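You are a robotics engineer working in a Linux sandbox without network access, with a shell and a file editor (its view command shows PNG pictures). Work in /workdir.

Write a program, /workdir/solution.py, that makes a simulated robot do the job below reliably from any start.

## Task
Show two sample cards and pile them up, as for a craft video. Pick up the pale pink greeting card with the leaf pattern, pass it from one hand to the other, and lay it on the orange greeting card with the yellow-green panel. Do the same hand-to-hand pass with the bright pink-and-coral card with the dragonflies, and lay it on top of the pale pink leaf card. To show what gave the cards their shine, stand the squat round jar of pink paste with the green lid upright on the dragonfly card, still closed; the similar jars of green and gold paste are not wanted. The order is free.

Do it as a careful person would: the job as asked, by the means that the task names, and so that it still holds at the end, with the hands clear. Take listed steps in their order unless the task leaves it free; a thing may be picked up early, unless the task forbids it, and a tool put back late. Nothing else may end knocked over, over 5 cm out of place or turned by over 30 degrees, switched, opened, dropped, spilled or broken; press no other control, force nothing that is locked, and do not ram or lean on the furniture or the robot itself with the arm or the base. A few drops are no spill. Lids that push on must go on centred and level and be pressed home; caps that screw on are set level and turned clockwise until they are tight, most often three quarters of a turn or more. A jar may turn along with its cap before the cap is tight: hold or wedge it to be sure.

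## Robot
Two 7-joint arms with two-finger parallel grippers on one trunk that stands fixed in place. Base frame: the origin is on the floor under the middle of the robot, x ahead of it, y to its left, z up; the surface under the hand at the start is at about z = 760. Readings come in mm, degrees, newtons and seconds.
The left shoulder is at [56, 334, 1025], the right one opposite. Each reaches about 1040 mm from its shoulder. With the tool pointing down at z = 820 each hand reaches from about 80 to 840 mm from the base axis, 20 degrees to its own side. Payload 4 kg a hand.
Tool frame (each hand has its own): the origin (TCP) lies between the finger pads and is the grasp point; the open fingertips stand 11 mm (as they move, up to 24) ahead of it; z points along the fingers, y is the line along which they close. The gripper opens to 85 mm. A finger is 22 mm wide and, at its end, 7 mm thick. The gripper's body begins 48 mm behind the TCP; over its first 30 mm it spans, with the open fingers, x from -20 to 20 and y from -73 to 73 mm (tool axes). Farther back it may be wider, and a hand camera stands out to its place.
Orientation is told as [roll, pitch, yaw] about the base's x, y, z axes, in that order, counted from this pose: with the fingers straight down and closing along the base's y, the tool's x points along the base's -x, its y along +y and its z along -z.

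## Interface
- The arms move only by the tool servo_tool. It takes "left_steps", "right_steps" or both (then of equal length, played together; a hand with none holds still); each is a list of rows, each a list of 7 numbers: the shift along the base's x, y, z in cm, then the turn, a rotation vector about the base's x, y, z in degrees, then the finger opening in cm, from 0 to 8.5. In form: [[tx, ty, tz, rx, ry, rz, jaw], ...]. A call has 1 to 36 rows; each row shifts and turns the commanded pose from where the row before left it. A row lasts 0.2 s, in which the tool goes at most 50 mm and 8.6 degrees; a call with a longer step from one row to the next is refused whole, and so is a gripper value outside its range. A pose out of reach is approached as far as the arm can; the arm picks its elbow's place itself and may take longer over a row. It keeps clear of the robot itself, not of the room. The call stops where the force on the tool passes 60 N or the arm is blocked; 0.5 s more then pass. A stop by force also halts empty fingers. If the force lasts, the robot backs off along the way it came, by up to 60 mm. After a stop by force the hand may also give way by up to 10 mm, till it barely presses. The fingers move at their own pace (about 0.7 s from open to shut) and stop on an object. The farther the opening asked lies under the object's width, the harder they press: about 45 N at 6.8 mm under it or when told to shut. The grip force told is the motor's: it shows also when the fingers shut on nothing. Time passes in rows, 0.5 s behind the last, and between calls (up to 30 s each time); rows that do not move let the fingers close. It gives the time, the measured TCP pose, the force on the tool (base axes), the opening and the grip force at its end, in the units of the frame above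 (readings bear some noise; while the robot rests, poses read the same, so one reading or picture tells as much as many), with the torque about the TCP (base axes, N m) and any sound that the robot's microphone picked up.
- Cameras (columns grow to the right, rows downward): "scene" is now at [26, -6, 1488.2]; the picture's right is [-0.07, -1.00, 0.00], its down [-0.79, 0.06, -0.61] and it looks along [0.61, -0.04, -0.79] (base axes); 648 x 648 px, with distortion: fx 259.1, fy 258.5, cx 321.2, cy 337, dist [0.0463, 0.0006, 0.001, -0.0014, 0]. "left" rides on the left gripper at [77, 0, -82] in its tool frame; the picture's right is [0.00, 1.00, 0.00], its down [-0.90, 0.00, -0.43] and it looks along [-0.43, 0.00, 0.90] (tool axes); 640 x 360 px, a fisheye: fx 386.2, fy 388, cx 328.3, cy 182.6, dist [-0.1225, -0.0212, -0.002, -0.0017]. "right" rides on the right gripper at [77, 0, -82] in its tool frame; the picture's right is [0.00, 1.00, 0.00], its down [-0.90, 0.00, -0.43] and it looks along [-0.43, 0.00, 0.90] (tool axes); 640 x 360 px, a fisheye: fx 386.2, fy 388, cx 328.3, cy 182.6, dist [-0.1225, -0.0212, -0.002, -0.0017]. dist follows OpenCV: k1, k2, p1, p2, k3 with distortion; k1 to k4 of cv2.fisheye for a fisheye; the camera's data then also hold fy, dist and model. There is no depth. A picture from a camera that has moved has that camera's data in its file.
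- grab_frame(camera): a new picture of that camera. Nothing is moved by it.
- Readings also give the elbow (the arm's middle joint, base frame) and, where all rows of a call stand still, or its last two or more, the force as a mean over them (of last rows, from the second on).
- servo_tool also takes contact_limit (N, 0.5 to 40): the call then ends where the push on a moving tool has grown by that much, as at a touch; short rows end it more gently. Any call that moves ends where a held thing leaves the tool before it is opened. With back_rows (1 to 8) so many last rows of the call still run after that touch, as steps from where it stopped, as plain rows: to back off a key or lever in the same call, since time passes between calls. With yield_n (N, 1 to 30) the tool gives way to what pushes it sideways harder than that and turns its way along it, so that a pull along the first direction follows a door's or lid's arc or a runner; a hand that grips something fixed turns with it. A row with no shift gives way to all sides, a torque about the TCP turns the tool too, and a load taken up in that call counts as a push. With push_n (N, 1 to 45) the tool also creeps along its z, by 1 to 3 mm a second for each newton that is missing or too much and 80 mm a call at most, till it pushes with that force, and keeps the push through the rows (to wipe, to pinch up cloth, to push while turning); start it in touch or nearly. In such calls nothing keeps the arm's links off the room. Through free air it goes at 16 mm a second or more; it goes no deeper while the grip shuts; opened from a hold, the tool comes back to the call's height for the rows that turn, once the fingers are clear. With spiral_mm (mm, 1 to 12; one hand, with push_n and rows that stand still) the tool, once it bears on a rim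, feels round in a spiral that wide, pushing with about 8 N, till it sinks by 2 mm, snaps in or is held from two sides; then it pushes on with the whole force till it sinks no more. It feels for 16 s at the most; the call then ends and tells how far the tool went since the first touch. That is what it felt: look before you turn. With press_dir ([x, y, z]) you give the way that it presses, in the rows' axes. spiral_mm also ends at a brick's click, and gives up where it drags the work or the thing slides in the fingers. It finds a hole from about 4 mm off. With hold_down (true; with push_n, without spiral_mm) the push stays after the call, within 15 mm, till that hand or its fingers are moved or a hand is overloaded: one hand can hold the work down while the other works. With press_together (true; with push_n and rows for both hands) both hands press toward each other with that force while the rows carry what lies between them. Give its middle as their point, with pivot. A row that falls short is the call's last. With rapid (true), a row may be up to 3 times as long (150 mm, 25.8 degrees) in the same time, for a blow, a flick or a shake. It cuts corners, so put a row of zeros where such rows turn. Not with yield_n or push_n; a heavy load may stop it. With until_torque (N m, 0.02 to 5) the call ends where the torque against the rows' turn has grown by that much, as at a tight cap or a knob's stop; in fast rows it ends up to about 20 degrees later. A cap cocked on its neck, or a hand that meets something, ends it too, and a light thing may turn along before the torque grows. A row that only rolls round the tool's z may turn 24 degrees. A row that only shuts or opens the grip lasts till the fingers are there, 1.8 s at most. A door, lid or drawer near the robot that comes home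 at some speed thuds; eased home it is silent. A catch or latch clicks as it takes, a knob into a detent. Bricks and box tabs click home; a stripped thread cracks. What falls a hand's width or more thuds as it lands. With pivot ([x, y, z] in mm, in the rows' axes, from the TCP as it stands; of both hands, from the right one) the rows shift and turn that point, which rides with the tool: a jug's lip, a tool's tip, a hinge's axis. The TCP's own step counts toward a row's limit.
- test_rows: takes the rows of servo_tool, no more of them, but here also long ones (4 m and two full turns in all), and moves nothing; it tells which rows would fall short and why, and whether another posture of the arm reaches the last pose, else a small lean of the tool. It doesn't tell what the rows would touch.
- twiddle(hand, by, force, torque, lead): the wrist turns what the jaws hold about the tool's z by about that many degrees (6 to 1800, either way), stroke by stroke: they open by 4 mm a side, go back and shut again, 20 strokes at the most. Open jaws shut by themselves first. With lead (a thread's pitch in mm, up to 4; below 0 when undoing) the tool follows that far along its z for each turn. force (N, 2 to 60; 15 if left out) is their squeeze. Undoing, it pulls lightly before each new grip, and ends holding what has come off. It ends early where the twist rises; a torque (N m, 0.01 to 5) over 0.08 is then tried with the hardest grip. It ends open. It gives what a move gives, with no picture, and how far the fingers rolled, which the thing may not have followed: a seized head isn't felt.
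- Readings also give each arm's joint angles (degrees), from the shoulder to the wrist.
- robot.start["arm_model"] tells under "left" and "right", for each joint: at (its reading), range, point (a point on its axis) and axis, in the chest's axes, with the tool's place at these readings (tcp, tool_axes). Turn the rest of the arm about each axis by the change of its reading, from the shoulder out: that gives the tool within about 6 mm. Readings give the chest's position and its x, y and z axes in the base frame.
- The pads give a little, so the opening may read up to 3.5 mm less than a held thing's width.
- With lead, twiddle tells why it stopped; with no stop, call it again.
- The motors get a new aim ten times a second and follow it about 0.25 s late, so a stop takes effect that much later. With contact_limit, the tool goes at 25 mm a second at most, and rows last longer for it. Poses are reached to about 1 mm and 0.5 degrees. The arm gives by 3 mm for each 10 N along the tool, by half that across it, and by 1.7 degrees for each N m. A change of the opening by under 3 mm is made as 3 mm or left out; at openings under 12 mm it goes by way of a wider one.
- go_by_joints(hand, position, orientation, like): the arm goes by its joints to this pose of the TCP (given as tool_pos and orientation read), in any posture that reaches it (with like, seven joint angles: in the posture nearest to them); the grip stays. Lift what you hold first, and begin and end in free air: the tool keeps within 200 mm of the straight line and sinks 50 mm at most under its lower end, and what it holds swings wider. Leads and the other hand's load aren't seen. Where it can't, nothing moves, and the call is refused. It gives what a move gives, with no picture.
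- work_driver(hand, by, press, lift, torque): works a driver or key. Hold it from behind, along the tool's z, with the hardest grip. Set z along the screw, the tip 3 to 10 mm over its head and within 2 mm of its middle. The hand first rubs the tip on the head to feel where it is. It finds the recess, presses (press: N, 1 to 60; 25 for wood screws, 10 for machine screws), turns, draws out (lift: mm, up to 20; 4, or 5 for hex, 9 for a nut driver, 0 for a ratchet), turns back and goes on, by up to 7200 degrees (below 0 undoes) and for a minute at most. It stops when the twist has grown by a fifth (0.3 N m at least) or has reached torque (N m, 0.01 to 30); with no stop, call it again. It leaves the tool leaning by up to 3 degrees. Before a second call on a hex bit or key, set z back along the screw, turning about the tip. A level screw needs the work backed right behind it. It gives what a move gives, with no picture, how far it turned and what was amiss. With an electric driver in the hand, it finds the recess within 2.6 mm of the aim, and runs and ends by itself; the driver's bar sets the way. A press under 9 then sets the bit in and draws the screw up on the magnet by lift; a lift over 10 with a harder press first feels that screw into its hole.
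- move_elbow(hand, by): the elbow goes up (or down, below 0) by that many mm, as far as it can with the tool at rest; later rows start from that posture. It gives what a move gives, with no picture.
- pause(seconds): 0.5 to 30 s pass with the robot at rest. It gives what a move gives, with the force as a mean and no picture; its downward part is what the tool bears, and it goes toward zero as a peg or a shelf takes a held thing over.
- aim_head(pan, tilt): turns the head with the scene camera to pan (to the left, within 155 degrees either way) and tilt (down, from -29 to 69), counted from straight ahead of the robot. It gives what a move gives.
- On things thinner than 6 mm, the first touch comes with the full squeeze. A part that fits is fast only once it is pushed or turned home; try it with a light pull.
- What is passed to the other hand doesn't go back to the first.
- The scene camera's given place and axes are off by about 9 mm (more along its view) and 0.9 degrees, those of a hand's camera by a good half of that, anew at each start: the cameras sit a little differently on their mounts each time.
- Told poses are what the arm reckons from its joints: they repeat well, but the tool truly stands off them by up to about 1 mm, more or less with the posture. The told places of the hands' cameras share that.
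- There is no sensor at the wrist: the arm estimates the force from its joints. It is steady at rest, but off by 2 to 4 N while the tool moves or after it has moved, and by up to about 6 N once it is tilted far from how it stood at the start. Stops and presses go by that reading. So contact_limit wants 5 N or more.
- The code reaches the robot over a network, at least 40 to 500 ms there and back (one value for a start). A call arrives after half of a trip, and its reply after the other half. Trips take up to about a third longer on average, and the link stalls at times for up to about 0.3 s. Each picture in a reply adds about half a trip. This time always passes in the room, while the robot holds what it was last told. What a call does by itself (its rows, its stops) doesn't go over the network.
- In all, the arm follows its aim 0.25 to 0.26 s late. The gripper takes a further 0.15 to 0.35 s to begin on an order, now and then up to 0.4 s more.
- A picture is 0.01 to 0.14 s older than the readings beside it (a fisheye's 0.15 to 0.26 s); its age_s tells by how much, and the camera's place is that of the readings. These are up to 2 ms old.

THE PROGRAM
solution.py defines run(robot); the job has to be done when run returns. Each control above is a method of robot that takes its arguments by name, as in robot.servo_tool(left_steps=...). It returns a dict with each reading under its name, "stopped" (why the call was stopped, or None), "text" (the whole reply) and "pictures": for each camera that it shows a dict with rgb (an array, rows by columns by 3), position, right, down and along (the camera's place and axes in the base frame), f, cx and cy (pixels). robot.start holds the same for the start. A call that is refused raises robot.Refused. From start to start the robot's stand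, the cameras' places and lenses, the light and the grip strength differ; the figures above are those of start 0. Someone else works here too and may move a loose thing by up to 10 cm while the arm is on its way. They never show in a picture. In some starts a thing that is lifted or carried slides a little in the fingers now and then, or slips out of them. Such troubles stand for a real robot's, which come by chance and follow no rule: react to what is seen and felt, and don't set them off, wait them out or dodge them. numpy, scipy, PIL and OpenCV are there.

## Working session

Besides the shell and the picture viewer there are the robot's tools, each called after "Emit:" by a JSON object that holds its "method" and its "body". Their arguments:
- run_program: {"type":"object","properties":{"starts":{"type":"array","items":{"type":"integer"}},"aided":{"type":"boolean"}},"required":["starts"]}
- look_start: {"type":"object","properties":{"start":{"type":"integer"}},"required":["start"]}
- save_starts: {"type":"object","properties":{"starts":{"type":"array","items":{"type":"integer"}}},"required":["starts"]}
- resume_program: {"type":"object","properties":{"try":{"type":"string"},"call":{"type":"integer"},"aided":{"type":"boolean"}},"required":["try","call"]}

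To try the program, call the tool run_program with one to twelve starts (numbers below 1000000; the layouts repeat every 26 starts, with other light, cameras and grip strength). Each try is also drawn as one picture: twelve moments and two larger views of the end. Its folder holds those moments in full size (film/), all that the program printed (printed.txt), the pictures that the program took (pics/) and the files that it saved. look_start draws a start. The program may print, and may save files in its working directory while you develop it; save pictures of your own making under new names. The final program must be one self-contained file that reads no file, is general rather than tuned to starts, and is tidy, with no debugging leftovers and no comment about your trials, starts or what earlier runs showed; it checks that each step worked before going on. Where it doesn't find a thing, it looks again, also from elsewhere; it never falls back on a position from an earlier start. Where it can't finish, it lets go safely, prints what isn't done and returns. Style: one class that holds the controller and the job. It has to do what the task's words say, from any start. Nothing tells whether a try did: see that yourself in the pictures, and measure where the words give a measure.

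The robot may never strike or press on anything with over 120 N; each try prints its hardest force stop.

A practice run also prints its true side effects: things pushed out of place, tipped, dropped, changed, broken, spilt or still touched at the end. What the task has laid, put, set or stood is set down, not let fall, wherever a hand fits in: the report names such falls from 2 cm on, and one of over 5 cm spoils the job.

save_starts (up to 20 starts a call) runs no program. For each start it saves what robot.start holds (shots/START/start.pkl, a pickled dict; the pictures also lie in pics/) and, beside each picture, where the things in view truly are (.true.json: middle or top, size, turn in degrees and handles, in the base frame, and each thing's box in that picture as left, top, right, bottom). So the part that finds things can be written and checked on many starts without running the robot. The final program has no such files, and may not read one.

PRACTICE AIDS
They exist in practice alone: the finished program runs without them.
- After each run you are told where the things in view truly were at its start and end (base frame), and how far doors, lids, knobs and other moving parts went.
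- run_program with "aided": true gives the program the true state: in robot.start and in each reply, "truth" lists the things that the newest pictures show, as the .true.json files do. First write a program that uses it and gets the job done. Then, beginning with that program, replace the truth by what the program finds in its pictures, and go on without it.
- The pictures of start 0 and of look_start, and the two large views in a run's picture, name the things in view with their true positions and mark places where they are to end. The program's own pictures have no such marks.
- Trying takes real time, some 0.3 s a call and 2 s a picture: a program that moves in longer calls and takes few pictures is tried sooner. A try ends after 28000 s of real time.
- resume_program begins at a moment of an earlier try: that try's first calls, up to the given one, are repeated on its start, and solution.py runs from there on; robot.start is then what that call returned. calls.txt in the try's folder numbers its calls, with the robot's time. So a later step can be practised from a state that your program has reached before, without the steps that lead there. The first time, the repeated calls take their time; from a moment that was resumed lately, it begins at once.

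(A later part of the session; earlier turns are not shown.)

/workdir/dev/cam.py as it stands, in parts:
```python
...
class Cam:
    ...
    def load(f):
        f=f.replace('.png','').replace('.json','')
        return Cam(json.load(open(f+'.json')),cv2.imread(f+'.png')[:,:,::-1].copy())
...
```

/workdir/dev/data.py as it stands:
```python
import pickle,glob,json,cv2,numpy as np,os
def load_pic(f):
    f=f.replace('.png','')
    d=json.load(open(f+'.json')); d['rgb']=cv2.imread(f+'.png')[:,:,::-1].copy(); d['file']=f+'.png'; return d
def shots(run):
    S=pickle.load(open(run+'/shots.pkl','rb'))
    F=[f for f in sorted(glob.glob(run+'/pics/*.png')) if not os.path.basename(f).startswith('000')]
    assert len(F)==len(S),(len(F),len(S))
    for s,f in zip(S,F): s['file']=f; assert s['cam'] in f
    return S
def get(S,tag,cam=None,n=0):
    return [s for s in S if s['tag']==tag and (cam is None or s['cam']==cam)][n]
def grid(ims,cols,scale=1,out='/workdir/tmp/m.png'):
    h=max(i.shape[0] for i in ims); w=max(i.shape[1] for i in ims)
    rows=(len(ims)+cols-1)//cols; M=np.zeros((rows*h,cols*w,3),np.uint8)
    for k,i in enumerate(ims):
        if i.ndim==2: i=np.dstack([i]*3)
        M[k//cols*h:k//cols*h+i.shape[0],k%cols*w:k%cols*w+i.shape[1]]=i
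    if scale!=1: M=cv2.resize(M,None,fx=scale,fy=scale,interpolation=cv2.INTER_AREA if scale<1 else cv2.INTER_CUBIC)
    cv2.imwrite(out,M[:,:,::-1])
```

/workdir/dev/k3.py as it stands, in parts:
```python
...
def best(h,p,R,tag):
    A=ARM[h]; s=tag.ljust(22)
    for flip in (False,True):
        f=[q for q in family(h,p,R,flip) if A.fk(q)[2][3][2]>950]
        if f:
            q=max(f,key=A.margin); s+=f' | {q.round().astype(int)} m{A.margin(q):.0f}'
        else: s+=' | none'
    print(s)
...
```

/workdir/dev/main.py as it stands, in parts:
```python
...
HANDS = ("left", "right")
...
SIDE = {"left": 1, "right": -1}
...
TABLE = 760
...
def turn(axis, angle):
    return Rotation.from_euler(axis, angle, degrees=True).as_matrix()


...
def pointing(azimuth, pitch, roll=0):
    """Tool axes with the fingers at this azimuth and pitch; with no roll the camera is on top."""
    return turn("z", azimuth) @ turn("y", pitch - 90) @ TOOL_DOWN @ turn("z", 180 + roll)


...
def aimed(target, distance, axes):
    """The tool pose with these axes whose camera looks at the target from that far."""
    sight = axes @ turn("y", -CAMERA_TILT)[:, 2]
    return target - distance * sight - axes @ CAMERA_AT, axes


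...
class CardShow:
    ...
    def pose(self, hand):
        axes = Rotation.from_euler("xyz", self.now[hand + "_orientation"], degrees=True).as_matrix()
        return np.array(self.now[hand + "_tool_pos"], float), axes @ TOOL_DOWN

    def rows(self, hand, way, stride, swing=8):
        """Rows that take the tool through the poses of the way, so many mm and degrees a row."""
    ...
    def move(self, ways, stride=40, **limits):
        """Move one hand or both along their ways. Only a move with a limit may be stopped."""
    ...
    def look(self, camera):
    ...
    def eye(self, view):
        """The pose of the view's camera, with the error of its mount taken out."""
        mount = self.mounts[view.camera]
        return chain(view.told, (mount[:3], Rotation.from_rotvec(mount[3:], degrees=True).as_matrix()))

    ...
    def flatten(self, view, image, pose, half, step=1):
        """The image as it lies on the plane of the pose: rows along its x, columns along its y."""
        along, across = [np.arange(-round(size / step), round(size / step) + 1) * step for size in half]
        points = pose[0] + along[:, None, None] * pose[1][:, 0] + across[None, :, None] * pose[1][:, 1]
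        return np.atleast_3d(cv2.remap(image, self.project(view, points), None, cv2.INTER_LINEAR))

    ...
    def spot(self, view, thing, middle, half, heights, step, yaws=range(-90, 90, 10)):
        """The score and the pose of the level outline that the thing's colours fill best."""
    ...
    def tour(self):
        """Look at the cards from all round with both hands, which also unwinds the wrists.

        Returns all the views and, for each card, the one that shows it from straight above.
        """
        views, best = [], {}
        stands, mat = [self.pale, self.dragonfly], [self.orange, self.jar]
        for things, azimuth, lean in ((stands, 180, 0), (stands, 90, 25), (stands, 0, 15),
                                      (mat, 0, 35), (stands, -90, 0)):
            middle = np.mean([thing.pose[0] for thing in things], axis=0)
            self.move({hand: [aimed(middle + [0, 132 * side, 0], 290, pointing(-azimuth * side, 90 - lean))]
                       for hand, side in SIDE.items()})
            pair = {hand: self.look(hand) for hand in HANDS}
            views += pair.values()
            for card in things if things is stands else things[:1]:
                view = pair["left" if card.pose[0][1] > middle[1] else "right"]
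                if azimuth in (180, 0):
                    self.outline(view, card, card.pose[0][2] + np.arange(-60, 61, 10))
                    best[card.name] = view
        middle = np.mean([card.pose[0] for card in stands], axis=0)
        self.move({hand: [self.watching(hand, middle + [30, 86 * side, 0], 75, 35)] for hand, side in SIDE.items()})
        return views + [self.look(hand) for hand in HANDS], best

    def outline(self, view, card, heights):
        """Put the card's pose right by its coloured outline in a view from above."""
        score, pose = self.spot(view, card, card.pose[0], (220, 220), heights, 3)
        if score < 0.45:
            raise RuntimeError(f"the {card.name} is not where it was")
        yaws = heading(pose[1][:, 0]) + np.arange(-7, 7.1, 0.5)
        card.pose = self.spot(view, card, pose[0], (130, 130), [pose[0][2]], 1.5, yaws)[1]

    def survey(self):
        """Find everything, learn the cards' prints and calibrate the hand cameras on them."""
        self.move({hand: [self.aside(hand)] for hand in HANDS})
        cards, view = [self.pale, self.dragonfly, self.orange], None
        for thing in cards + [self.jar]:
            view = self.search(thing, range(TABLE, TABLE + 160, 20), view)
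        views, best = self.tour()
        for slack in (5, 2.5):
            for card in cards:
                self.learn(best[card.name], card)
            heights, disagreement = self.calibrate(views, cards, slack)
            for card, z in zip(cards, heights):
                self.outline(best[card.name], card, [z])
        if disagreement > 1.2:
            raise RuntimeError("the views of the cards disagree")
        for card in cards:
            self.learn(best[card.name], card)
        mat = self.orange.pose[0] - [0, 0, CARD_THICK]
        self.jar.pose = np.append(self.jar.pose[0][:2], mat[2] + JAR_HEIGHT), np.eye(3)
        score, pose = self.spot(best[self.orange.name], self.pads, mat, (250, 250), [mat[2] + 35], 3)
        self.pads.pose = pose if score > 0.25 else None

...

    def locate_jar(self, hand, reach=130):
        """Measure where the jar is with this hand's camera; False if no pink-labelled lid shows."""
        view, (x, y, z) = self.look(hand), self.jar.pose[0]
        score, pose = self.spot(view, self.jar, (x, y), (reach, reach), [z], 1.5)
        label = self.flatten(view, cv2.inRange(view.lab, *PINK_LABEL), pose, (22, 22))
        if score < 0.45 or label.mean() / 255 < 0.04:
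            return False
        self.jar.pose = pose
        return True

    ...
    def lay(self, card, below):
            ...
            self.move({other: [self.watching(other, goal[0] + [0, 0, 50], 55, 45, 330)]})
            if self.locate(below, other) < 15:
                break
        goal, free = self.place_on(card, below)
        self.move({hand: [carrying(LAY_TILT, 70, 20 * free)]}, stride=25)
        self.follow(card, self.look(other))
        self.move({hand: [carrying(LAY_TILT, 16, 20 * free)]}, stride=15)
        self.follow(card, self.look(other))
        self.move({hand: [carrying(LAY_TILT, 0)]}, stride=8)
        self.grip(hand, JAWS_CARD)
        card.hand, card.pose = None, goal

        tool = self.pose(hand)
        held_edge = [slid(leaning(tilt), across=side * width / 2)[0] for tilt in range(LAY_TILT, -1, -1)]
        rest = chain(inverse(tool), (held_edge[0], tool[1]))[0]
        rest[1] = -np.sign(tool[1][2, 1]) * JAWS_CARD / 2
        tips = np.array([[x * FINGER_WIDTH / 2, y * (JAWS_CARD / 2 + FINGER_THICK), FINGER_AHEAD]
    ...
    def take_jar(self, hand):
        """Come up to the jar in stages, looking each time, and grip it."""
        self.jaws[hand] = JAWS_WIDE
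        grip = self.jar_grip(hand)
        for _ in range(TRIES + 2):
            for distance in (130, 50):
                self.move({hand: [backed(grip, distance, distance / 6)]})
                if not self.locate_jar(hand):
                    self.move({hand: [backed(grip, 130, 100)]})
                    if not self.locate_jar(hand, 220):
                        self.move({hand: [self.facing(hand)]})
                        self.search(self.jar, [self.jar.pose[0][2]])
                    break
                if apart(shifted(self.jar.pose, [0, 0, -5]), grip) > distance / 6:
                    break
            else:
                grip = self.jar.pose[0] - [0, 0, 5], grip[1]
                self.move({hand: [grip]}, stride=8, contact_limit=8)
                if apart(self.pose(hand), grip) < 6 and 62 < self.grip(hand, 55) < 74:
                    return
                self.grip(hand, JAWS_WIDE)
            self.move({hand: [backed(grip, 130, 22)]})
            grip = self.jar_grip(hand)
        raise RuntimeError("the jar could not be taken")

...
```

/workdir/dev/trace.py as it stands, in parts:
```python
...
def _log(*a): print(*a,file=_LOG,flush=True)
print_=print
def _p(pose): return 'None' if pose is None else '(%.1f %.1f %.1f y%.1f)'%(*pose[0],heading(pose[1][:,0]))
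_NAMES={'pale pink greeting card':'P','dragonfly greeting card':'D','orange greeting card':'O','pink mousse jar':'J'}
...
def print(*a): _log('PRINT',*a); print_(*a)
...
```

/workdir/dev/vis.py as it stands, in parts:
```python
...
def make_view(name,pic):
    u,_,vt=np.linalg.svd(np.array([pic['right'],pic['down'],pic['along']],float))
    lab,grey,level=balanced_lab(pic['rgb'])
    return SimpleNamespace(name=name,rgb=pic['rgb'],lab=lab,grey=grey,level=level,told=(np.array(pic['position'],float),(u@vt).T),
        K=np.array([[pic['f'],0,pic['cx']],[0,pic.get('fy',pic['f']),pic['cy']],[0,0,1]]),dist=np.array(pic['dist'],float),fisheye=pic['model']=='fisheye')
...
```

```bash
cd /workdir && sed -i 's/self.move({hand: \[carrying(LAY_TILT, 0)\]}, stride=8)/self.move({hand: [carrying(LAY_TILT, 2)]}, stride=8)/' dev/main.py && cat dev/main.py dev/trace.py > solution.py && python3 -c "import ast;ast.parse(open('solution.py').read())"
```

```text
(no output)
```

Emit:
{"method": "run_program", "body": {"starts": [13,14,25], "aided": true}}

```text
start 13: the program crashed; ended at 0 s after 0 calls; force stops 0; side effects: none; picture: runs/010_start13/film.png
truly, at the start (base frame, mm): pale pink greeting card middle [450.0, -150.0, 857.0], turned -90.0 degrees; orange greeting card middle [727.0, 12.0, 767.0], turned -111.0 degrees; dragonfly greeting card middle [483.0, 82.0, 847.0], turned -90.0 degrees; pink mousse jar middle [857.0, -109.0, 784.0], turned -88.0 degrees; pale pink greeting card front middle [450.0, -150.0, 859.0], turned to -0.0 degrees (shut 0.0, open 178.0); dragonfly greeting card front middle [483.0, 82.0, 849.0], turned to -0.0 degrees (shut 0.0, open 178.0); gift box middle [480.0, -150.0, 808.0], turned -90.0 degrees;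 wooden card rack middle [480.0, 100.0, 803.0], turned -90.0 degrees; yellow blending tool middle [610.0, -255.0, 796.0], turned -90.0 degrees; wooden stamp middle [585.0, -355.0, 772.0], turned -82.0 degrees; pink blending tool middle [680.0, -255.0, 796.0], turned -90.0 degrees; wooden stamp middle [650.0, -340.0, 772.0], turned -96.0 degrees; coral dye pad lid middle [656.0, -144.0, 778.0], turned -66.0 degrees; pink dye pad lid middle [639.0, -107.0, 778.0], turned -66.0 degrees; coral dye ink pad middle [656.0, -144.0, 773.0], turned -66.0 degrees; pink dye ink pad middle [639.0, -107.0, 773.0], turned -66.0 degrees
truly, at the end (base frame, mm): pale pink greeting card middle [450.0, -150.0, 857.0], turned -90.0 degrees; orange greeting card middle [727.0, 12.0, 767.0], turned -111.0 degrees; dragonfly greeting card middle [483.0, 82.0, 847.0], turned -90.0 degrees; pink mousse jar middle [857.0, -109.0, 784.0], turned -88.0 degrees; pale pink greeting card front middle [450.0, -150.0, 859.0], turned to -0.0 degrees (shut 0.0, open 178.0); dragonfly greeting card front middle [483.0, 82.0, 849.0], turned to -0.0 degrees (shut 0.0, open 178.0); gift box middle [480.0, -150.0, 808.0], turned -90.0 degrees; wooden card rack middle [480.0, 100.0, 803.0], turned -90.0 degrees; yellow blending tool middle [610.0, -255.0, 796.0], turned -90.0 degrees; wooden stamp middle [585.0, -355.0, 772.0], turned -82.0 degrees; pink blending tool middle [680.0, -255.0, 796.0], turned -90.0 degrees; wooden stamp middle [650.0, -340.0, 772.0], turned -96.0 degrees; coral dye pad lid middle [656.0, -144.0, 778.0], turned -66.0 degrees; pink dye pad lid middle [639.0, -107.0, 778.0], turned -66.0 degrees; coral dye ink pad middle [656.0, -144.0, 773.0], turned -66.0 degrees; pink dye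 ink pad middle [639.0, -107.0, 773.0], turned -66.0 degrees
truly, parts that move: pale pink greeting card front turns from 0 (shut) to 178 (open) degrees: -0 at the start, -0 to -0 on the way, -0 at the end; dragonfly greeting card front turns from 0 (shut) to 178 (open) degrees: -0 at the start, -0 to -0 on the way, -0 at the end
Traceback (most recent call last):
  File "solution.py", line 709, in run
    try: _run(_Robot(robot))
         ~~~~^^^^^^^^^^^^^^^
  File "solution.py", line 660, in run
    CardShow(robot).run()
    ~~~~~~~~~~~~~~~~~~~^^
  File "solution.py", line 651, in run
    self.survey()
    ~~~~~~~~~~~^^
  File "solution.py", line 691, in g
    if show is None: _log('==',name,*[getattr(x,'name',x) for x in a if isinstance(x,(str,SimpleNamespace))])
                     ~~~~^^^^^^^^^^^^^^^^^^^^^^^^^^^^^^^^^^^^^^^^^^^^^^^^^^^^^^^^^^^^^^^^^^^^^^^^^^^^^^^^^^^^
  File "solution.py", line 666, in _log
    def _log(*a): print(*a,file=_LOG,flush=True)
                  ~~~~~^^^^^^^^^^^^^^^^^^^^^^^^^
TypeError: print() got an unexpected keyword argument 'file'

During handling of the above exception, another exception occurred:

Traceback (most recent call last):
  File "solution.py", line 711, in run
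    _log('CRASH',_tb.format_exc()); print_('CRASH',repr(e)[:200])
    ~~~~^^^^^^^^^^^^^^^^^^^^^^^^^^
  File "solution.py", line 666, in _log
    def _log(*a): print(*a,file=_LOG,flush=True)
                  ~~~~~^^^^^^^^^^^^^^^^^^^^^^^^^
TypeError: print() got an unexpected keyword argument 'file'

start 14: the program crashed; ended at 0 s after 0 calls; force stops 0; side effects: none; picture: runs/010_start14/film.png
truly, at the start (base frame, mm): pale pink greeting card middle [450.0, -100.0, 857.0], turned -90.0 degrees; orange greeting card middle [727.0, 62.0, 767.0], turned -111.0 degrees; dragonfly greeting card middle [483.0, 132.0, 847.0], turned -90.0 degrees; pink mousse jar middle [857.0, -59.0, 784.0], turned -88.0 degrees; pale pink greeting card front middle [450.0, -100.0, 859.0], turned to -0.0 degrees (shut 0.0, open 178.0); dragonfly greeting card front middle [483.0, 132.0, 849.0], turned to -0.0 degrees (shut 0.0, open 178.0); yellow blending tool middle [610.0, -205.0, 796.0], turned -90.0 degrees; gift box middle [480.0, -100.0, 808.0], turned -90.0 degrees; wooden stamp middle [585.0, -305.0, 772.0], turned -82.0 degrees; wooden card rack middle [480.0, 150.0, 803.0], turned -90.0 degrees; pink blending tool middle [680.0, -205.0, 796.0], turned -90.0 degrees; wooden stamp middle [650.0, -290.0, 772.0], turned -96.0 degrees; coral dye pad lid middle [656.0, -94.0, 778.0], turned -66.0 degrees; coral dye ink pad middle [656.0, -94.0, 773.0], turned -66.0 degrees; pink dye pad lid middle [639.0, -57.0, 778.0], turned -66.0 degrees; pink dye ink pad middle [639.0, -57.0, 773.0], turned -66.0 degrees
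truly, at the end (base frame, mm): pale pink greeting card middle [450.0, -100.0, 857.0], turned -90.0 degrees; orange greeting card middle [727.0, 62.0, 767.0], turned -111.0 degrees; dragonfly greeting card middle [483.0, 132.0, 847.0], turned -90.0 degrees; pink mousse jar middle [857.0, -59.0, 784.0], turned -88.0 degrees; pale pink greeting card front middle [450.0, -100.0, 859.0], turned to -0.0 degrees (shut 0.0, open 178.0); dragonfly greeting card front middle [483.0, 132.0, 849.0], turned to -0.0 degrees (shut 0.0, open 178.0); yellow blending tool middle [610.0, -205.0, 796.0], turned -90.0 degrees; gift box middle [480.0, -100.0, 808.0], turned -90.0 degrees; wooden stamp middle [585.0, -305.0, 772.0], turned -82.0 degrees; wooden card rack middle [480.0, 150.0, 803.0], turned -90.0 degrees; pink blending tool middle [680.0, -205.0, 796.0], turned -90.0 degrees; wooden stamp middle [650.0, -290.0, 772.0], turned -96.0 degrees; coral dye pad lid middle [656.0, -94.0, 778.0], turned -66.0 degrees; coral dye ink pad middle [656.0, -94.0, 773.0], turned -66.0 degrees; pink dye pad lid middle [639.0, -57.0, 778.0], turned -66.0 degrees; pink dye ink pad middle [639.0, -57.0, 773.0], turned -66.0 degrees
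truly, parts that move: pale pink greeting card front turns from 0 (shut) to 178 (open) degrees: -0 at the start, -0 to -0 on the way, -0 at the end; dragonfly greeting card front turns from 0 (shut) to 178 (open) degrees: -0 at the start, -0 to -0 on the way, -0 at the end
Traceback (most recent call last):
  File "solution.py", line 709, in run
    try: _run(_Robot(robot))
         ~~~~^^^^^^^^^^^^^^^
  File "solution.py", line 660, in run
    CardShow(robot).run()
    ~~~~~~~~~~~~~~~~~~~^^
  File "solution.py", line 651, in run
    self.survey()
    ~~~~~~~~~~~^^
  File "solution.py", line 691, in g
    if show is None: _log('==',name,*[getattr(x,'name',x) for x in a if isinstance(x,(str,SimpleNamespace))])
                     ~~~~^^^^^^^^^^^^^^^^^^^^^^^^^^^^^^^^^^^^^^^^^^^^^^^^^^^^^^^^^^^^^^^^^^^^^^^^^^^^^^^^^^^^
  File "solution.py", line 666, in _log
    def _log(*a): print(*a,file=_LOG,flush=True)
                  ~~~~~^^^^^^^^^^^^^^^^^^^^^^^^^
TypeError: print() got an unexpected keyword argument 'file'

During handling of the above exception, another exception occurred:

Traceback (most recent call last):
  File "solution.py", line 711, in run
    _log('CRASH',_tb.format_exc()); print_('CRASH',repr(e)[:200])
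    ~~~~^^^^^^^^^^^^^^^^^^^^^^^^^^
  File "solution.py", line 666, in _log
    def _log(*a): print(*a,file=_LOG,flush=True)
                  ~~~~~^^^^^^^^^^^^^^^^^^^^^^^^^
TypeError: print() got an unexpected keyword argument 'file'

start 25: the program crashed; ended at 9 s after 1 calls; force stops 0; side effects: none; picture: runs/010_start25/film.png
truly, at the start (base frame, mm): pale pink greeting card middle [450.0, -100.0, 857.0], turned -90.0 degrees; orange greeting card middle [727.0, 62.0, 767.0], turned -111.0 degrees; dragonfly greeting card middle [483.0, 132.0, 847.0], turned -90.0 degrees; pink mousse jar middle [857.0, -59.0, 784.0], turned -88.0 degrees; dragonfly greeting card front middle [483.0, 132.0, 849.0], turned to -0.0 degrees (shut 0.0, open 178.0); pale pink greeting card front middle [450.0, -100.0, 859.0], turned to -0.0 degrees (shut 0.0, open 178.0); wooden card rack middle [480.0, 150.0, 803.0], turned -90.0 degrees; gift box middle [480.0, -100.0, 808.0], turned -90.0 degrees; yellow blending tool middle [610.0, -205.0, 796.0], turned -90.0 degrees; leaf folder flap middle [707.0, 389.0, 769.0], turned to -0.0 degrees (shut 0.0, open 178.0); leaf embossing folder middle [707.0, 389.0, 767.0], turned -59.0 degrees; wooden stamp middle [585.0, -305.0, 772.0], turned -82.0 degrees; flower folder flap middle [739.0, 354.0, 774.0], turned to -0.0 degrees (shut 0.0, open 178.0); flower embossing folder middle [739.0, 354.0, 772.0], turned -68.0 degrees; orange card flap middle [685.0, 75.0, 768.0], turned to -0.0 degrees (shut 0.0, open 178.0); pink blending tool middle [680.0, -205.0, 796.0], turned -90.0 degrees
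truly, at the end (base frame, mm): pale pink greeting card middle [450.0, -100.0, 857.0], turned -90.0 degrees; orange greeting card middle [727.0, 62.0, 767.0], turned -111.0 degrees; dragonfly greeting card middle [483.0, 132.0, 847.0], turned -90.0 degrees; pink mousse jar middle [857.0, -59.0, 784.0], turned -88.0 degrees; pale pink greeting card front middle [450.0, -100.0, 859.0], turned to -0.0 degrees (shut 0.0, open 178.0); dragonfly greeting card front middle [483.0, 132.0, 849.0], turned to -0.0 degrees (shut 0.0, open 178.0); gift box middle [480.0, -100.0, 808.0], turned -90.0 degrees; wooden card rack middle [480.0, 150.0, 803.0], turned -90.0 degrees; yellow blending tool middle [610.0, -205.0, 796.0], turned -90.0 degrees; leaf folder flap middle [707.0, 389.0, 769.0], turned to -0.0 degrees (shut 0.0, open 178.0); leaf embossing folder middle [707.0, 389.0, 767.0], turned -59.0 degrees; flower folder flap middle [739.0, 354.0, 774.0], turned to -0.0 degrees (shut 0.0, open 178.0); flower embossing folder middle [739.0, 354.0, 772.0], turned -68.0 degrees; wooden stamp middle [585.0, -305.0, 772.0], turned -82.0 degrees; leaf folder sleeve middle [734.0, 405.0, 768.0], turned -59.0 degrees; pink blending tool middle [680.0, -205.0, 796.0], turned -90.0 degrees
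truly, parts that move: dragonfly greeting card front turns from 0 (shut) to 178 (open) degrees: -0 at the start, -0 to -0 on the way, -0 at the end; pale pink greeting card front turns from 0 (shut) to 178 (open) degrees: -0 at the start, -0 to -0 on the way, -0 at the end; leaf folder flap turns from 0 (shut) to 178 (open) degrees: -0 at the start, -0 to -0 on the way, -0 at the end; flower folder flap turns from 0 (shut) to 178 (open) degrees: -0 at the start, -0 to -0 on the way, -0 at the end; orange card flap turns from 0 (shut) to 178 (open) degrees: -0 at the start, -0 to -0 on the way, -0 at the end
Traceback (most recent call last):
  File "solution.py", line 709, in run
    try: _run(_Robot(robot))
         ~~~~^^^^^^^^^^^^^^^
  File "solution.py", line 660, in run
    CardShow(robot).run()
    ~~~~~~~~~~~~~~~~~~~^^
  File "solution.py", line 650, in run
    self.unwind()
    ~~~~~~~~~~~^^
  File "solution.py", line 646, in unwind
    self.now = self.robot.go_by_joints(hand=hand, position=self.aside(hand)[0].tolist(),
               ~~~~~~~~~~~~~~~~~~~~~~~^^^^^^^^^^^^^^^^^^^^^^^^^^^^^^^^^^^^^^^^^^^^^^^^^^
  File "solution.py", line 684, in call
    _log(f'#{s.n}',name[:5],r['time_s'],*[f"{h[0].upper()}{np.round(r[h+'_tool_pos']).astype(int).tolist()} g{r[h+'_finger_gap']} F{np.linalg.norm(r[h+'_ft_force']):.0f} q{np.round(r[h+'_joint angles']).astype(int).tolist()}".replace(', ',',') for h in hs],
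    ~~~~^^^^^^^^^^^^^^^^^^^^^^^^^^^^^^^^^^^^^^^^^^^^^^^^^^^^^^^^^^^^^^^^^^^^^^^^^^^^^^^^^^^^^^^^^^^^^^^^^^^^^^^^^^^^^^^^^^^^^^^^^^^^^^^^^^^^^^^^^^^^^^^^^^^^^^^^^^^^^^^^^^^^^^^^^^^^^^^^^^^^^^^^^^^^^^^^^^^^^^^^^^^^^^^^^^^^^^^^^^^^^^^^^^^^^^^^^^^^^^^^^^^^^^^^^
  File "solution.py", line 666, in _log
    def _log(*a): print(*a,file=_LOG,flush=True)
                  ~~~~~^^^^^^^^^^^^^^^^^^^^^^^^^
TypeError: print() got an unexpected keyword argument 'file'

During handling of the above exception, another exception occurred:

Traceback (most recent call last):
  File "solution.py", line 711, in run
    _log('CRASH',_tb.format_exc()); print_('CRASH',repr(e)[:200])
    ~~~~^^^^^^^^^^^^^^^^^^^^^^^^^^
  File "solution.py", line 666, in _log
    def _log(*a): print(*a,file=_LOG,flush=True)
                  ~~~~~^^^^^^^^^^^^^^^^^^^^^^^^^
TypeError: print() got an unexpected keyword argument 'file'
```

```bash
cd /workdir && python3 - <<'E'
s=open('dev/trace.py').read()
s=s.replace("def _log(*a): print(*a,file=_LOG,flush=True)\nprint_=print","print_=print\ndef _log(*a): print_(*a,file=_LOG,flush=True)")
open('dev/trace.py','w').write(s)
E
cat > dev/mktex.py <<'E'
import sys; sys.path.insert(0,'dev')
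from data import *
from vis import *
S=shots('runs/008_start7'); cards,fixes=pickle.load(open('tmp/cal7.pkl','rb')); T={}
for key,n,tag,cam,half,dz in[('P','pale pink greeting card','cal2','right',(84.5,64.5),1.7),('D','dragonfly greeting card','cal2','left',(90.5,66.5),2.3),('O','orange greeting card','cal1','left',(78.5,63.5),1),('J','pink mousse jar','jpre','left',(33.5,33.5),22)]:
    s=get(S,tag,cam); v=make_view(cam,load_pic(s['file'])); t=s['known'][n]
    rgb=np.clip(v.rgb/v.grey*160/v.level,0,255).astype(np.uint8)
    T[key]=flatten(v,fixes[cam],(np.array(t['centre'])+[0,0,dz],turn('z',t['yaw']+90)),half,.5,rgb)
pickle.dump(T,open('dev/tex.pkl','wb'))
E
python3 dev/mktex.py
cat > dev/mock.py <<'E'
import pickle,numpy as np,cv2,sys,os,runpy
from scipy.spatial.transform import Rotation as Rot
R0=np.diag([-1.,1,-1]); TEX=pickle.load(open('/workdir/dev/tex.pkl','rb')); S0=pickle.load(open('/workdir/shots/0/start.pkl','rb'))
def Rz(a): return Rot.from_euler('z',a,degrees=True).as_matrix()
def Ry(a): return Rot.from_euler('y',a,degrees=True).as_matrix()
def flat(c): return np.full((2,2,3),c,np.uint8)
NAME={'P':'pale pink greeting card','D':'dragonfly greeting card','O':'orange greeting card','J':'pink mousse jar'}
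class Mock:
    class Refused(Exception): pass
    def __init__(s,seed=0,hook=None):
        g=s.g=np.random.default_rng(seed); s.hook=hook; s.n=0; s.t=0
        s.tool={h:[np.array(S0[h+'_tool_pos']),R0.copy()] for h in('left','right')}; s.gap={'left':85.,'right':85.}; s.held={}; s.cmd={'left':85.,'right':85.}
        s.o={'P':[np.array([450,-100,859.]),np.eye(3)],'D':[np.array([483,132,849.]),np.eye(3)],'O':[np.array([727,62,768.]),Rz(-21)],'J':[np.array([857,-59,806.]),Rz(2)]}
        s.half={'P':(84.5,64.5),'D':(90.5,66.5),'O':(78.5,63.5),'J':(33.5,33.5)}
        s.err={c:(g.normal(0,3 if c!='scene' else 8,3),Rot.from_rotvec(g.normal(0,.35 if c!='scene' else .7,3),degrees=True).as_matrix()) for c in('left','right','scene')}
        s.head=(0,50); s.rays={}; s.box=np.array([480,-100.]); s.rack=np.array([480,150.])
        for c in s.err:
            p=S0['pictures'][c]; h,w=p['rgb'].shape[:2]; uv=np.stack(np.meshgrid(np.arange(w),np.arange(h)),-1).reshape(-1,1,2).astype(float)
            K=np.array([[p['f'],0,p['cx']],[0,p['fy'],p['cy']],[0,0,1]]); d=np.array(p['dist'],float)
            n=(cv2.fisheye.undistortPoints(uv,K,d[:4]) if c!='scene' else cv2.undistortPoints(uv,K,d)).reshape(h,w,2)
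            s.rays[c]=np.dstack([np.clip(n,-20,20),np.ones((h,w))]).astype(np.float32)
        s.start=s.read()
    def read(s,stopped=None):
        r={'stopped':stopped,'text':'','time_s':round(s.t,1)}
        for h,(p,R) in s.tool.items():
            r.update({h+'_tool_pos':p.round(1).tolist(),h+'_orientation':Rot.from_matrix(R@R0.T).as_euler('xyz',degrees=True).tolist(),h+'_finger_gap':s.gap[h],h+'_ft_force':[0,0,0],h+'_joint angles':[0,30,0,90,0,80,140],h+'_grasp_force':0})
        return r
    def surface(s,c,skip):
        z=766 if 560<c[0]<930 and -155<c[1]<450 else 760
        if np.abs(c[:2]-s.box).max()<65: z=856.5
        if (np.abs(c[:2]-s.rack)<[60,85]).all(): z=846.5
        for k in 'OPD':
            q=s.o[k][1].T@(c-s.o[k][0])
            if k!=skip and k not in[v[0] for v in s.held.values()] and (np.abs(q[:2])<s.half[k]).all() and q[2]>-1: z=max(z,s.o[k][0][2])
        return z
    def drop(s,k):
        c,F=s.o[k]; c=c.copy(); c[2]=s.surface(c,k)+(40 if k=='J' else 2.6); s.o[k]=[c,Rz(np.degrees(np.arctan2(F[1,0],F[0,0])))]
    def jaws(s,h,g):
        p,R=s.tool[h]; s.cmd[h]=g
        if h in s.held:
            k=s.held[h][0]
            if g>(69 if k=='J' else 3):
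                del s.held[h]; s.gap[h]=g
                if k not in[v[0] for v in s.held.values()]: s.drop(k)
            return
        for k,(c,F) in s.o.items():
            q=F.T@(p+R[:,2]*(0 if k=='J' else 12)-c)
            if (k=='J' and g<67<s.gap[h] and np.hypot(*q[:2])<12 and -20<q[2]<8) or (k!='J' and g<2<s.gap[h] and abs(q[2])<12 and (np.abs(q[:2])<s.half[k]).all() and abs(R[:,1]@F[:,2])>.8):
                s.held[h]=(k,R.T@(c-p),R.T@F); s.gap[h]=68.8 if k=='J' else 2.5; return
        s.gap[h]=g
    def slip(s,h):
        k=s.held.pop(h)[0]; s.drop(k); s.gap[h]=s.cmd[h]; return 'the held thing has left the tool'
    def servo_tool(s,left_steps=None,right_steps=None,contact_limit=None,**kw):
        s.n+=1; rows={h:r for h,r in(('left',left_steps),('right',right_steps)) if r}
        assert len({len(r) for r in rows.values()})==1 and all(1<=len(r)<=36 for r in rows.values())
        for i in range(len(next(iter(rows.values())))):
            for h,r in rows.items():
                r=np.array(r[i]); assert np.linalg.norm(r[:3])<=5 and np.linalg.norm(r[3:6])<=8.6 and 0<=r[6]<=8.5
                T=s.tool[h]; T[0]=T[0]+r[:3]*10; T[1]=Rot.from_rotvec(r[3:6],degrees=True).as_matrix()@T[1]; s.jaws(h,r[6]*10)
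                if h in s.held:
                    k,a,A=s.held[h]; s.o[k]=[T[0]+T[1]@a,T[1]@A]
                    if k=='J' and contact_limit and s.o[k][0][2]-40<s.surface(s.o[k][0],k): return s.read('touch')
                elif s.gap[h]<12:
                    for k in 'PD':
                        c,F=s.o[k]; q=F.T@(T[0]+24*T[1][:,2]-c)
                        if q[2]<.5 and (np.abs(q[:2])<s.half[k]).all():
                            if r[2]<0 and contact_limit: return s.read('touch')
                            s.o[k][0]=c+[r[0]*10,r[1]*10,0]; s.drop(k)
            s.t+=.2
            st=s.hook(s) if s.hook else None
            if st: return s.read(st)
        s.t+=.7; return s.read()
    def test_rows(s,left_steps=None,right_steps=None):
        h='left' if left_steps else 'right'; p,R=s.tool[h]
        for r in left_steps or right_steps:
            p=p+np.array(r[:3])*10; R=Rot.from_rotvec(r[3:6],degrees=True).as_matrix()@R
            if not 243<np.linalg.norm(p-310*R[:,2]-[56,334 if h=='left' else -334,1025])<735: return {'text':'short','stopped':None}
        return {'text':'every row is in reach','stopped':None}
    def aim_head(s,pan,tilt): s.head=(pan,tilt); return s.read()
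    def pause(s,seconds): return s.read()
    def grab_frame(s,camera):
        if camera=='scene': p=np.array([26,0,1488.]); A=Rz(s.head[0])@Ry(s.head[1])@np.array([[0,0,1],[-1,0,0],[0,-1,0.]])
        else: t,R=s.tool[camera]; p=t+R@[77,0,-82]; A=R@Ry(-25.5)@np.array([[0,-1,0],[1,0,0],[0,0,1.]])
        e=s.err[camera]; P=p+A@e[0]; D=s.rays[camera]@(A@e[1]).T.astype(np.float32)
        I=np.eye(3); Q=[((700,0,760),I,(400,900),flat(150)),((745,147,766),I,(185,302),flat(15)),((750,-60,766.1),I,(160,80),flat(155))]
        Q+=[((*s.box,z),I,(65,65),flat((110,55,80))) for z in range(766,857,15)]+[((*s.rack,z),I,(60,85),flat((100,80,50))) for z in range(770,847,15)]
        Q+=[((770,-68,z),Rz(-29),(38,38),flat((35,45,70))) for z in range(770,822,10)]+[((770,-68,821),Rz(-29),(25,25),flat((150,135,40)))]
        Q+=[(c,F,s.half[k],TEX[k]) for k,(c,F) in s.o.items()]
        img=np.full(D.shape,120,np.uint8); depth=np.full(D.shape[:2],1e9,np.float32)
        for c,F,half,tex in Q:
            o=(F.T@(P-c)).astype(np.float32); d=D@F.astype(np.float32); t=-o[2]/(d[...,2]+1e-9); u=o[0]+t*d[...,0]; v=o[1]+t*d[...,1]
            m=(t>0)&(t<depth)&(abs(u)<half[0])&(abs(v)<half[1])
            if half[0]==33.5: m&=np.hypot(u,v)<33.5
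            depth[m]=t[m]
            img[m]=tex[0,0] if len(tex)==2 else cv2.remap(tex,((v+half[1])*2).astype(np.float32),((u+half[0])*2).astype(np.float32),cv2.INTER_LINEAR,borderMode=cv2.BORDER_REPLICATE)[m]
        img=np.clip(cv2.GaussianBlur(img,(0,0),.7)+s.g.normal(0,2,img.shape),0,255).astype(np.uint8)
        pic=dict(S0['pictures'][camera],rgb=img,position=p.tolist(),right=A[:,0].tolist(),down=A[:,1].tolist(),along=A[:,2].tolist()); s.last=img
        return {'stopped':None,'pictures':{camera:pic},'truth':[dict(name=NAME[k],centre=c.round().tolist(),yaw=np.degrees(np.arctan2(F[1,0],F[0,0]))-90,tilt=0) for k,(c,F) in s.o.items()]}
def go(seed=0,hook=None,file='/workdir/solution.py'):
    os.makedirs('/workdir/tmp/mock',exist_ok=True); os.chdir('/workdir/tmp/mock')
    m=Mock(seed,hook); runpy.run_path(file)['run'](m)
    print('END',{k:(v[0].round().tolist(),round(np.degrees(np.arctan2(v[1][1,0],v[1][0,0])))) for k,v in m.o.items()},m.held.keys(),m.n,round(m.t)); return m
if __name__=='__main__': go()
E
cat dev/main.py dev/trace.py > solution.py; time python3 dev/mock.py; cut -c1-170 tmp/mock/log.txt | tail -30
```

```text
CRASH RuntimeError('the cards show in too few views')
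END {'P': ([450.0, -100.0, 859.0], 0), 'D': ([483.0, 132.0, 849.0], 0), 'O': ([727.0, 62.0, 768.0], -21), 'J': ([857.0, -59.0, 806.0], 2)} dict_keys([]) 7 19
#15 pic right P[450, -100, 859]y0t0 D[483, 132, 849]y0t0 O[727, 62, 768]y-21t0 J[857, -59, 806]y2t0
    spot orange card 0.69 (746.3 40.3 700.0 y70.0)
    spot orange card 0.70 (746.0 40.2 700.0 y69.0)
#16 servo 16.6 L[470,196,1040] g85.0 F0 q[0,30,0,90,0,80,140] R[470,-163,1040] g85.0 F0 q[0,30,0,90,0,80,140] 
#17 pic left P[450, -100, 859]y0t0 D[483, 132, 849]y0t0 O[727, 62, 768]y-21t0 J[857, -59, 806]y2t0
#18 pic right P[450, -100, 859]y0t0 D[483, 132, 849]y0t0 O[727, 62, 768]y-21t0 J[857, -59, 806]y2t0
#19 servo 19.5 L[486,269,996] g85.0 F0 q[0,30,0,90,0,80,140] R[486,-236,996] g85.0 F0 q[0,30,0,90,0,80,140] 
#20 pic left P[450, -100, 859]y0t0 D[483, 132, 849]y0t0 O[727, 62, 768]y-21t0 J[857, -59, 806]y2t0
#21 pic right P[450, -100, 859]y0t0 D[483, 132, 849]y0t0 O[727, 62, 768]y-21t0 J[857, -59, 806]y2t0
CRASH Traceback (most recent call last):
  File "/workdir/solution.py", line 709, in run
    try: _run(_Robot(robot))
         ~~~~^^^^^^^^^^^^^^^
  File "/workdir/solution.py", line 660, in run
    CardShow(robot).run()
    ~~~~~~~~~~~~~~~~~~~^^
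  File "/workdir/solution.py", line 651, in run
    self.survey()
    ~~~~~~~~~~~^^
  File "/workdir/solution.py", line 692, in g
    r=f(self,*a,**k)
  File "/workdir/solution.py", line 389, in survey
    heights, disagreement = self.calibrate(views, cards, slack)
                            ~~~~~~~~~~~~~~^^^^^^^^^^^^^^^^^^^^^
  File "/workdir/solution.py", line 692, in g
    r=f(self,*a,**k)
  File "/workdir/solution.py", line 331, in calibrate
    raise RuntimeError("the cards show in too few views")
RuntimeError: the cards show in too few views

real	0m11.881s
user	0m11.981s
sys	0m0.133s
```

```bash
cd /workdir && grep -E "spot|servo" tmp/mock/log.txt | cut -c1-120; python3 - <<'E'
import sys; sys.path.insert(0,'dev')
import mock,numpy as np,main
from data import grid
m=mock.Mock(); ims=[m.grab_frame('scene')['pictures']['scene']['rgb'][150:510]]
m.tool['left']=list(main.aimed(np.array([790,132,780.]),290,main.pointing(0,55))); ims.append(m.grab_frame('left')['pictures']['left']['rgb'])
grid(ims,2)
E
```

```text
#1 servo 2.1 L[480,340,1040] g85.0 F0 q[0,30,0,90,0,80,140] R[480,-340,1040] g85.0 F0 q[0,30,0,90,0,80,140] 
    spot pale pink card 0.67 (432.0 -112.8 900.0 y0.0)
    spot dragonfly card 0.70 (484.1 107.1 860.0 y0.0)
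    spot orange card 0.70 (740.7 38.5 760.0 y-20.0)
    spot jar of pink paste 0.58 (898.3 -88.2 780.0 y0.0)
#4 servo 4.2 L[410,129,1060] g85.0 F0 q[0,30,0,90,0,80,140] R[410,-135,1060] g85.0 F0 q[0,30,0,90,0,80,140] 
    spot pale pink card 0.71 (444.0 -103.0 860.0 y0.0)
    spot pale pink card 0.70 (443.7 -103.5 860.0 y0.0)
    spot dragonfly card 0.77 (481.9 132.8 850.0 y0.0)
    spot dragonfly card 0.78 (481.8 133.2 850.0 y0.0)
#7 servo 7.5 L[463,180,1038] g85.0 F0 q[0,30,0,90,0,80,140] R[463,-150,1038] g85.0 F0 q[0,30,0,90,0,80,140] 
#10 servo 10.8 L[462,147,1041] g85.0 F0 q[0,30,0,90,0,80,140] R[462,-117,1041] g85.0 F0 q[0,30,0,90,0,80,140] 
    spot pale pink card 0.71 (458.0 -97.8 870.0 y0.0)
    spot pale pink card 0.71 (457.9 -98.4 870.0 y0.0)
    spot dragonfly card 0.79 (481.7 131.8 850.0 y0.0)
    spot dragonfly card 0.80 (481.7 131.6 850.0 y0.0)
#13 servo 13.3 L[756,107,945] g85.0 F0 q[0,30,0,90,0,80,140] R[756,-157,945] g85.0 F0 q[0,30,0,90,0,80,140] 
    spot orange card 0.69 (746.3 40.3 700.0 y70.0)
    spot orange card 0.70 (746.0 40.2 700.0 y69.0)
#16 servo 16.6 L[470,196,1040] g85.0 F0 q[0,30,0,90,0,80,140] R[470,-163,1040] g85.0 F0 q[0,30,0,90,0,80,140] 
#19 servo 19.5 L[486,269,996] g85.0 F0 q[0,30,0,90,0,80,140] R[486,-236,996] g85.0 F0 q[0,30,0,90,0,80,140] 
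```

View /workdir/tmp/m.png

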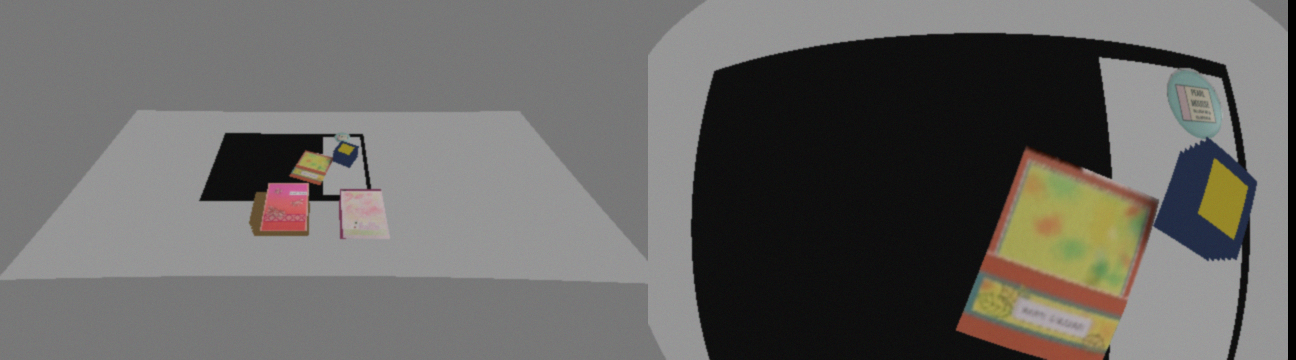

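```bash
cd /workdir && python3 - <<'E'
s=open('dev/main.py').read()
old=s[s.index("        views, best = [], {}\n"):s.index("        middle = np.mean([card.pose[0] for card in stands], axis=0)\n")]
new='''        views, best = [], {}
        stands = [self.pale, self.dragonfly]
        for cards, azimuth, lean in ((stands, 180, 0), (stands, 90, 25), (stands, 0, 15),
                                     ([self.orange], 0, 30), (stands, -90, 0)):
            middle = np.mean([card.pose[0] for card in cards], axis=0)
            if len(cards) == 1:
                middle[1] = (middle[1] + self.jar.pose[0][1]) / 2
            self.move({hand: [aimed(middle + [0, 132 * side, 0], 290, pointing(-azimuth * side, 90 - lean))]
                       for hand, side in SIDE.items()})
            pair = {hand: self.look(hand) for hand in HANDS}
            views += pair.values()
            for card in cards if azimuth in (180, 0) else []:
                best[card.name] = pair["left" if card.pose[0][1] > middle[1] else "right"]
                self.outline(best[card.name], card, np.arange(TABLE, TABLE + 150, 10))
'''
s=s.replace(old,new)
open('dev/main.py','w').write(s)
E
cat dev/main.py dev/trace.py > solution.py; time python3 dev/mock.py; cut -c1-170 tmp/mock/log.txt | grep -vE "pic|servo" | tail -62
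```

```text
END {'P': ([718.0, 60.0, 771.0], -20), 'D': ([718.0, 75.0, 773.0], -20), 'O': ([727.0, 62.0, 768.0], -21), 'J': ([718.0, 75.0, 813.0], 2)} dict_keys([]) 60 134
== survey
#2 aim_h 2.1 
    spot pale pink card 0.67 (432.0 -112.8 900.0 y0.0)
    spot dragonfly card 0.70 (484.1 107.1 860.0 y0.0)
    spot orange card 0.70 (740.7 38.5 760.0 y-20.0)
    spot jar of pink paste 0.58 (898.3 -88.2 780.0 y0.0)
    spot pale pink card 0.71 (444.0 -103.0 860.0 y0.0)
    spot pale pink card 0.70 (443.7 -103.5 860.0 y0.0)
    spot dragonfly card 0.77 (481.9 132.8 850.0 y0.0)
    spot dragonfly card 0.78 (481.8 133.2 850.0 y0.0)
    spot pale pink card 0.71 (458.0 -97.8 870.0 y0.0)
    spot pale pink card 0.71 (457.9 -98.4 870.0 y0.0)
    spot dragonfly card 0.79 (481.7 131.8 850.0 y0.0)
    spot dragonfly card 0.80 (481.7 131.6 850.0 y0.0)
    spot orange card 0.68 (724.5 62.8 770.0 y-20.0)
    spot orange card 0.68 (724.6 62.7 770.0 y-20.0)
    calibrate [859. 849. 768.] rms 0.20 [ 0.4 -0.4  1.9  0.  -0.2  0.1] [ 3.9  2.9 -2.1 -0.4 -0.2  0. ]
    spot pale pink card 0.67 (450.3 -100.5 859.0 y0.0)
    spot pale pink card 0.67 (450.0 -100.1 859.0 y0.0)
    spot dragonfly card 0.79 (482.4 132.9 849.0 y0.0)
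    spot dragonfly card 0.79 (481.9 132.3 849.0 y0.0)
    spot orange card 0.68 (725.2 63.3 768.0 y-20.0)
    spot orange card 0.68 (725.3 63.4 768.0 y-20.0)
    calibrate [859. 849. 768.] rms 0.10 [ 0.4 -0.4  1.9  0.  -0.2  0.1] [ 3.9  2.8 -2.1 -0.5 -0.2  0. ]
    spot pale pink card 0.67 (450.0 -100.1 859.0 y0.0)
    spot pale pink card 0.67 (450.0 -100.2 859.0 y0.0)
    spot dragonfly card 0.79 (482.2 132.1 849.0 y0.0)
    spot dragonfly card 0.79 (482.0 132.3 849.0 y0.0)
    spot orange card 0.68 (725.3 63.4 768.0 y-20.0)
    spot orange card 0.68 (725.3 63.4 768.0 y-20.0)
    spot ink pads 0.27 (766.6 -52.9 800.4 y0.0)
    match pale pink card () guess (450.0 -100.2 859.0 y0.0) -> (450.0 -100.2 859.0 y0.0) n19
    match pale pink card () guess (450.0 -100.2 859.0 y0.0) -> (450.0 -100.2 859.0 y0.0) n19
== hand_over pale pink card orange card
    match pale pink card () guess (620.0 -0.0 950.0 y-5.0) -> (620.0 0.0 950.0 y-5.0) n19
== lay pale pink card orange card
    match orange card () guess (725.3 63.4 768.0 y-20.0) -> (725.3 63.4 768.0 y-20.0) n14
    match pale pink card () guess (724.5 78.9 877.6 y-20.0) -> (724.5 78.8 877.6 y-20.0) n19
    match pale pink card () guess (724.5 78.9 823.6 y-20.0) -> (724.6 78.9 823.6 y-20.0) n19
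    match pale pink card () guess (721.7 71.1 770.6 y-20.0) -> (717.7 60.0 770.6 y-20.0) n19
    match dragonfly card () guess (482.0 132.3 849.0 y0.0) -> (482.0 132.3 849.0 y-0.0) n13
    match dragonfly card () guess (482.0 132.3 849.0 y-0.0) -> (482.0 132.3 849.0 y0.0) n13
== hand_over dragonfly card pale pink card
    match dragonfly card () guess (620.0 0.0 950.0 y-5.0) -> (620.0 -0.0 950.0 y-5.0) n13
== lay dragonfly card pale pink card
    match pale pink card () guess (717.7 60.0 770.6 y-20.0) -> (717.7 60.1 770.6 y-20.0) n19
    match dragonfly card () guess (723.6 94.1 881.3 y-20.0) -> (723.6 94.2 881.3 y-20.0) n13
    match dragonfly card () guess (723.7 94.1 827.3 y-20.0) -> (723.7 94.1 827.3 y-20.0) n13
    match dragonfly card () guess (712.7 64.0 773.2 y-20.0) -> (716.8 75.4 773.2 y-20.0) n13
== stand_jar dragonfly card
== take_jar right
#78 test every row is in reach
    spot jar of pink paste 0.80 (855.4 -58.3 805.4 y0.0)
#82 test every row is in reach
    spot jar of pink paste 0.81 (855.6 -58.5 805.4 y0.0)
    spot jar of pink paste 0.82 (855.5 -58.5 805.4 y0.0)
    spot jar of pink paste 0.77 (717.1 75.4 813.2 y0.0)
real	0m20.946s
user	0m21.319s
sys	0m0.146s
```

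```bash
cd /workdir && python3 - <<'E'
s=open('dev/main.py').read()
s=s.replace('''    def locate_jar(self, hand, reach=130):
        """Measure where the jar is with this hand's camera; False if no pink-labelled lid shows."""
        view, (x, y, z) = self.look(hand), self.jar.pose[0]
''','''    def locate_jar(self, view, reach=130):
        """Measure where the jar is in a hand's view; False if no pink-labelled green lid shows."""
        x, y, z = self.jar.pose[0]
''')
s=s.replace("self.locate_jar(hand)","self.locate_jar(self.look(hand))").replace("self.locate_jar(hand, 220)","self.locate_jar(self.look(hand), 220)")
s=s.replace('''        score, pose = self.spot(best[self.orange.name], self.pads''','''        self.locate_jar(best[self.orange.name])
        score, pose = self.spot(best[self.orange.name], self.pads''')
open('dev/main.py','w').write(s)
E
cat dev/main.py dev/trace.py > solution.py; python3 dev/mock.py
```

```text
END {'P': ([718.0, 60.0, 771.0], -20), 'D': ([718.0, 75.0, 773.0], -20), 'O': ([727.0, 62.0, 768.0], -21), 'J': ([718.0, 75.0, 813.0], 2)} dict_keys([]) 58 132
```

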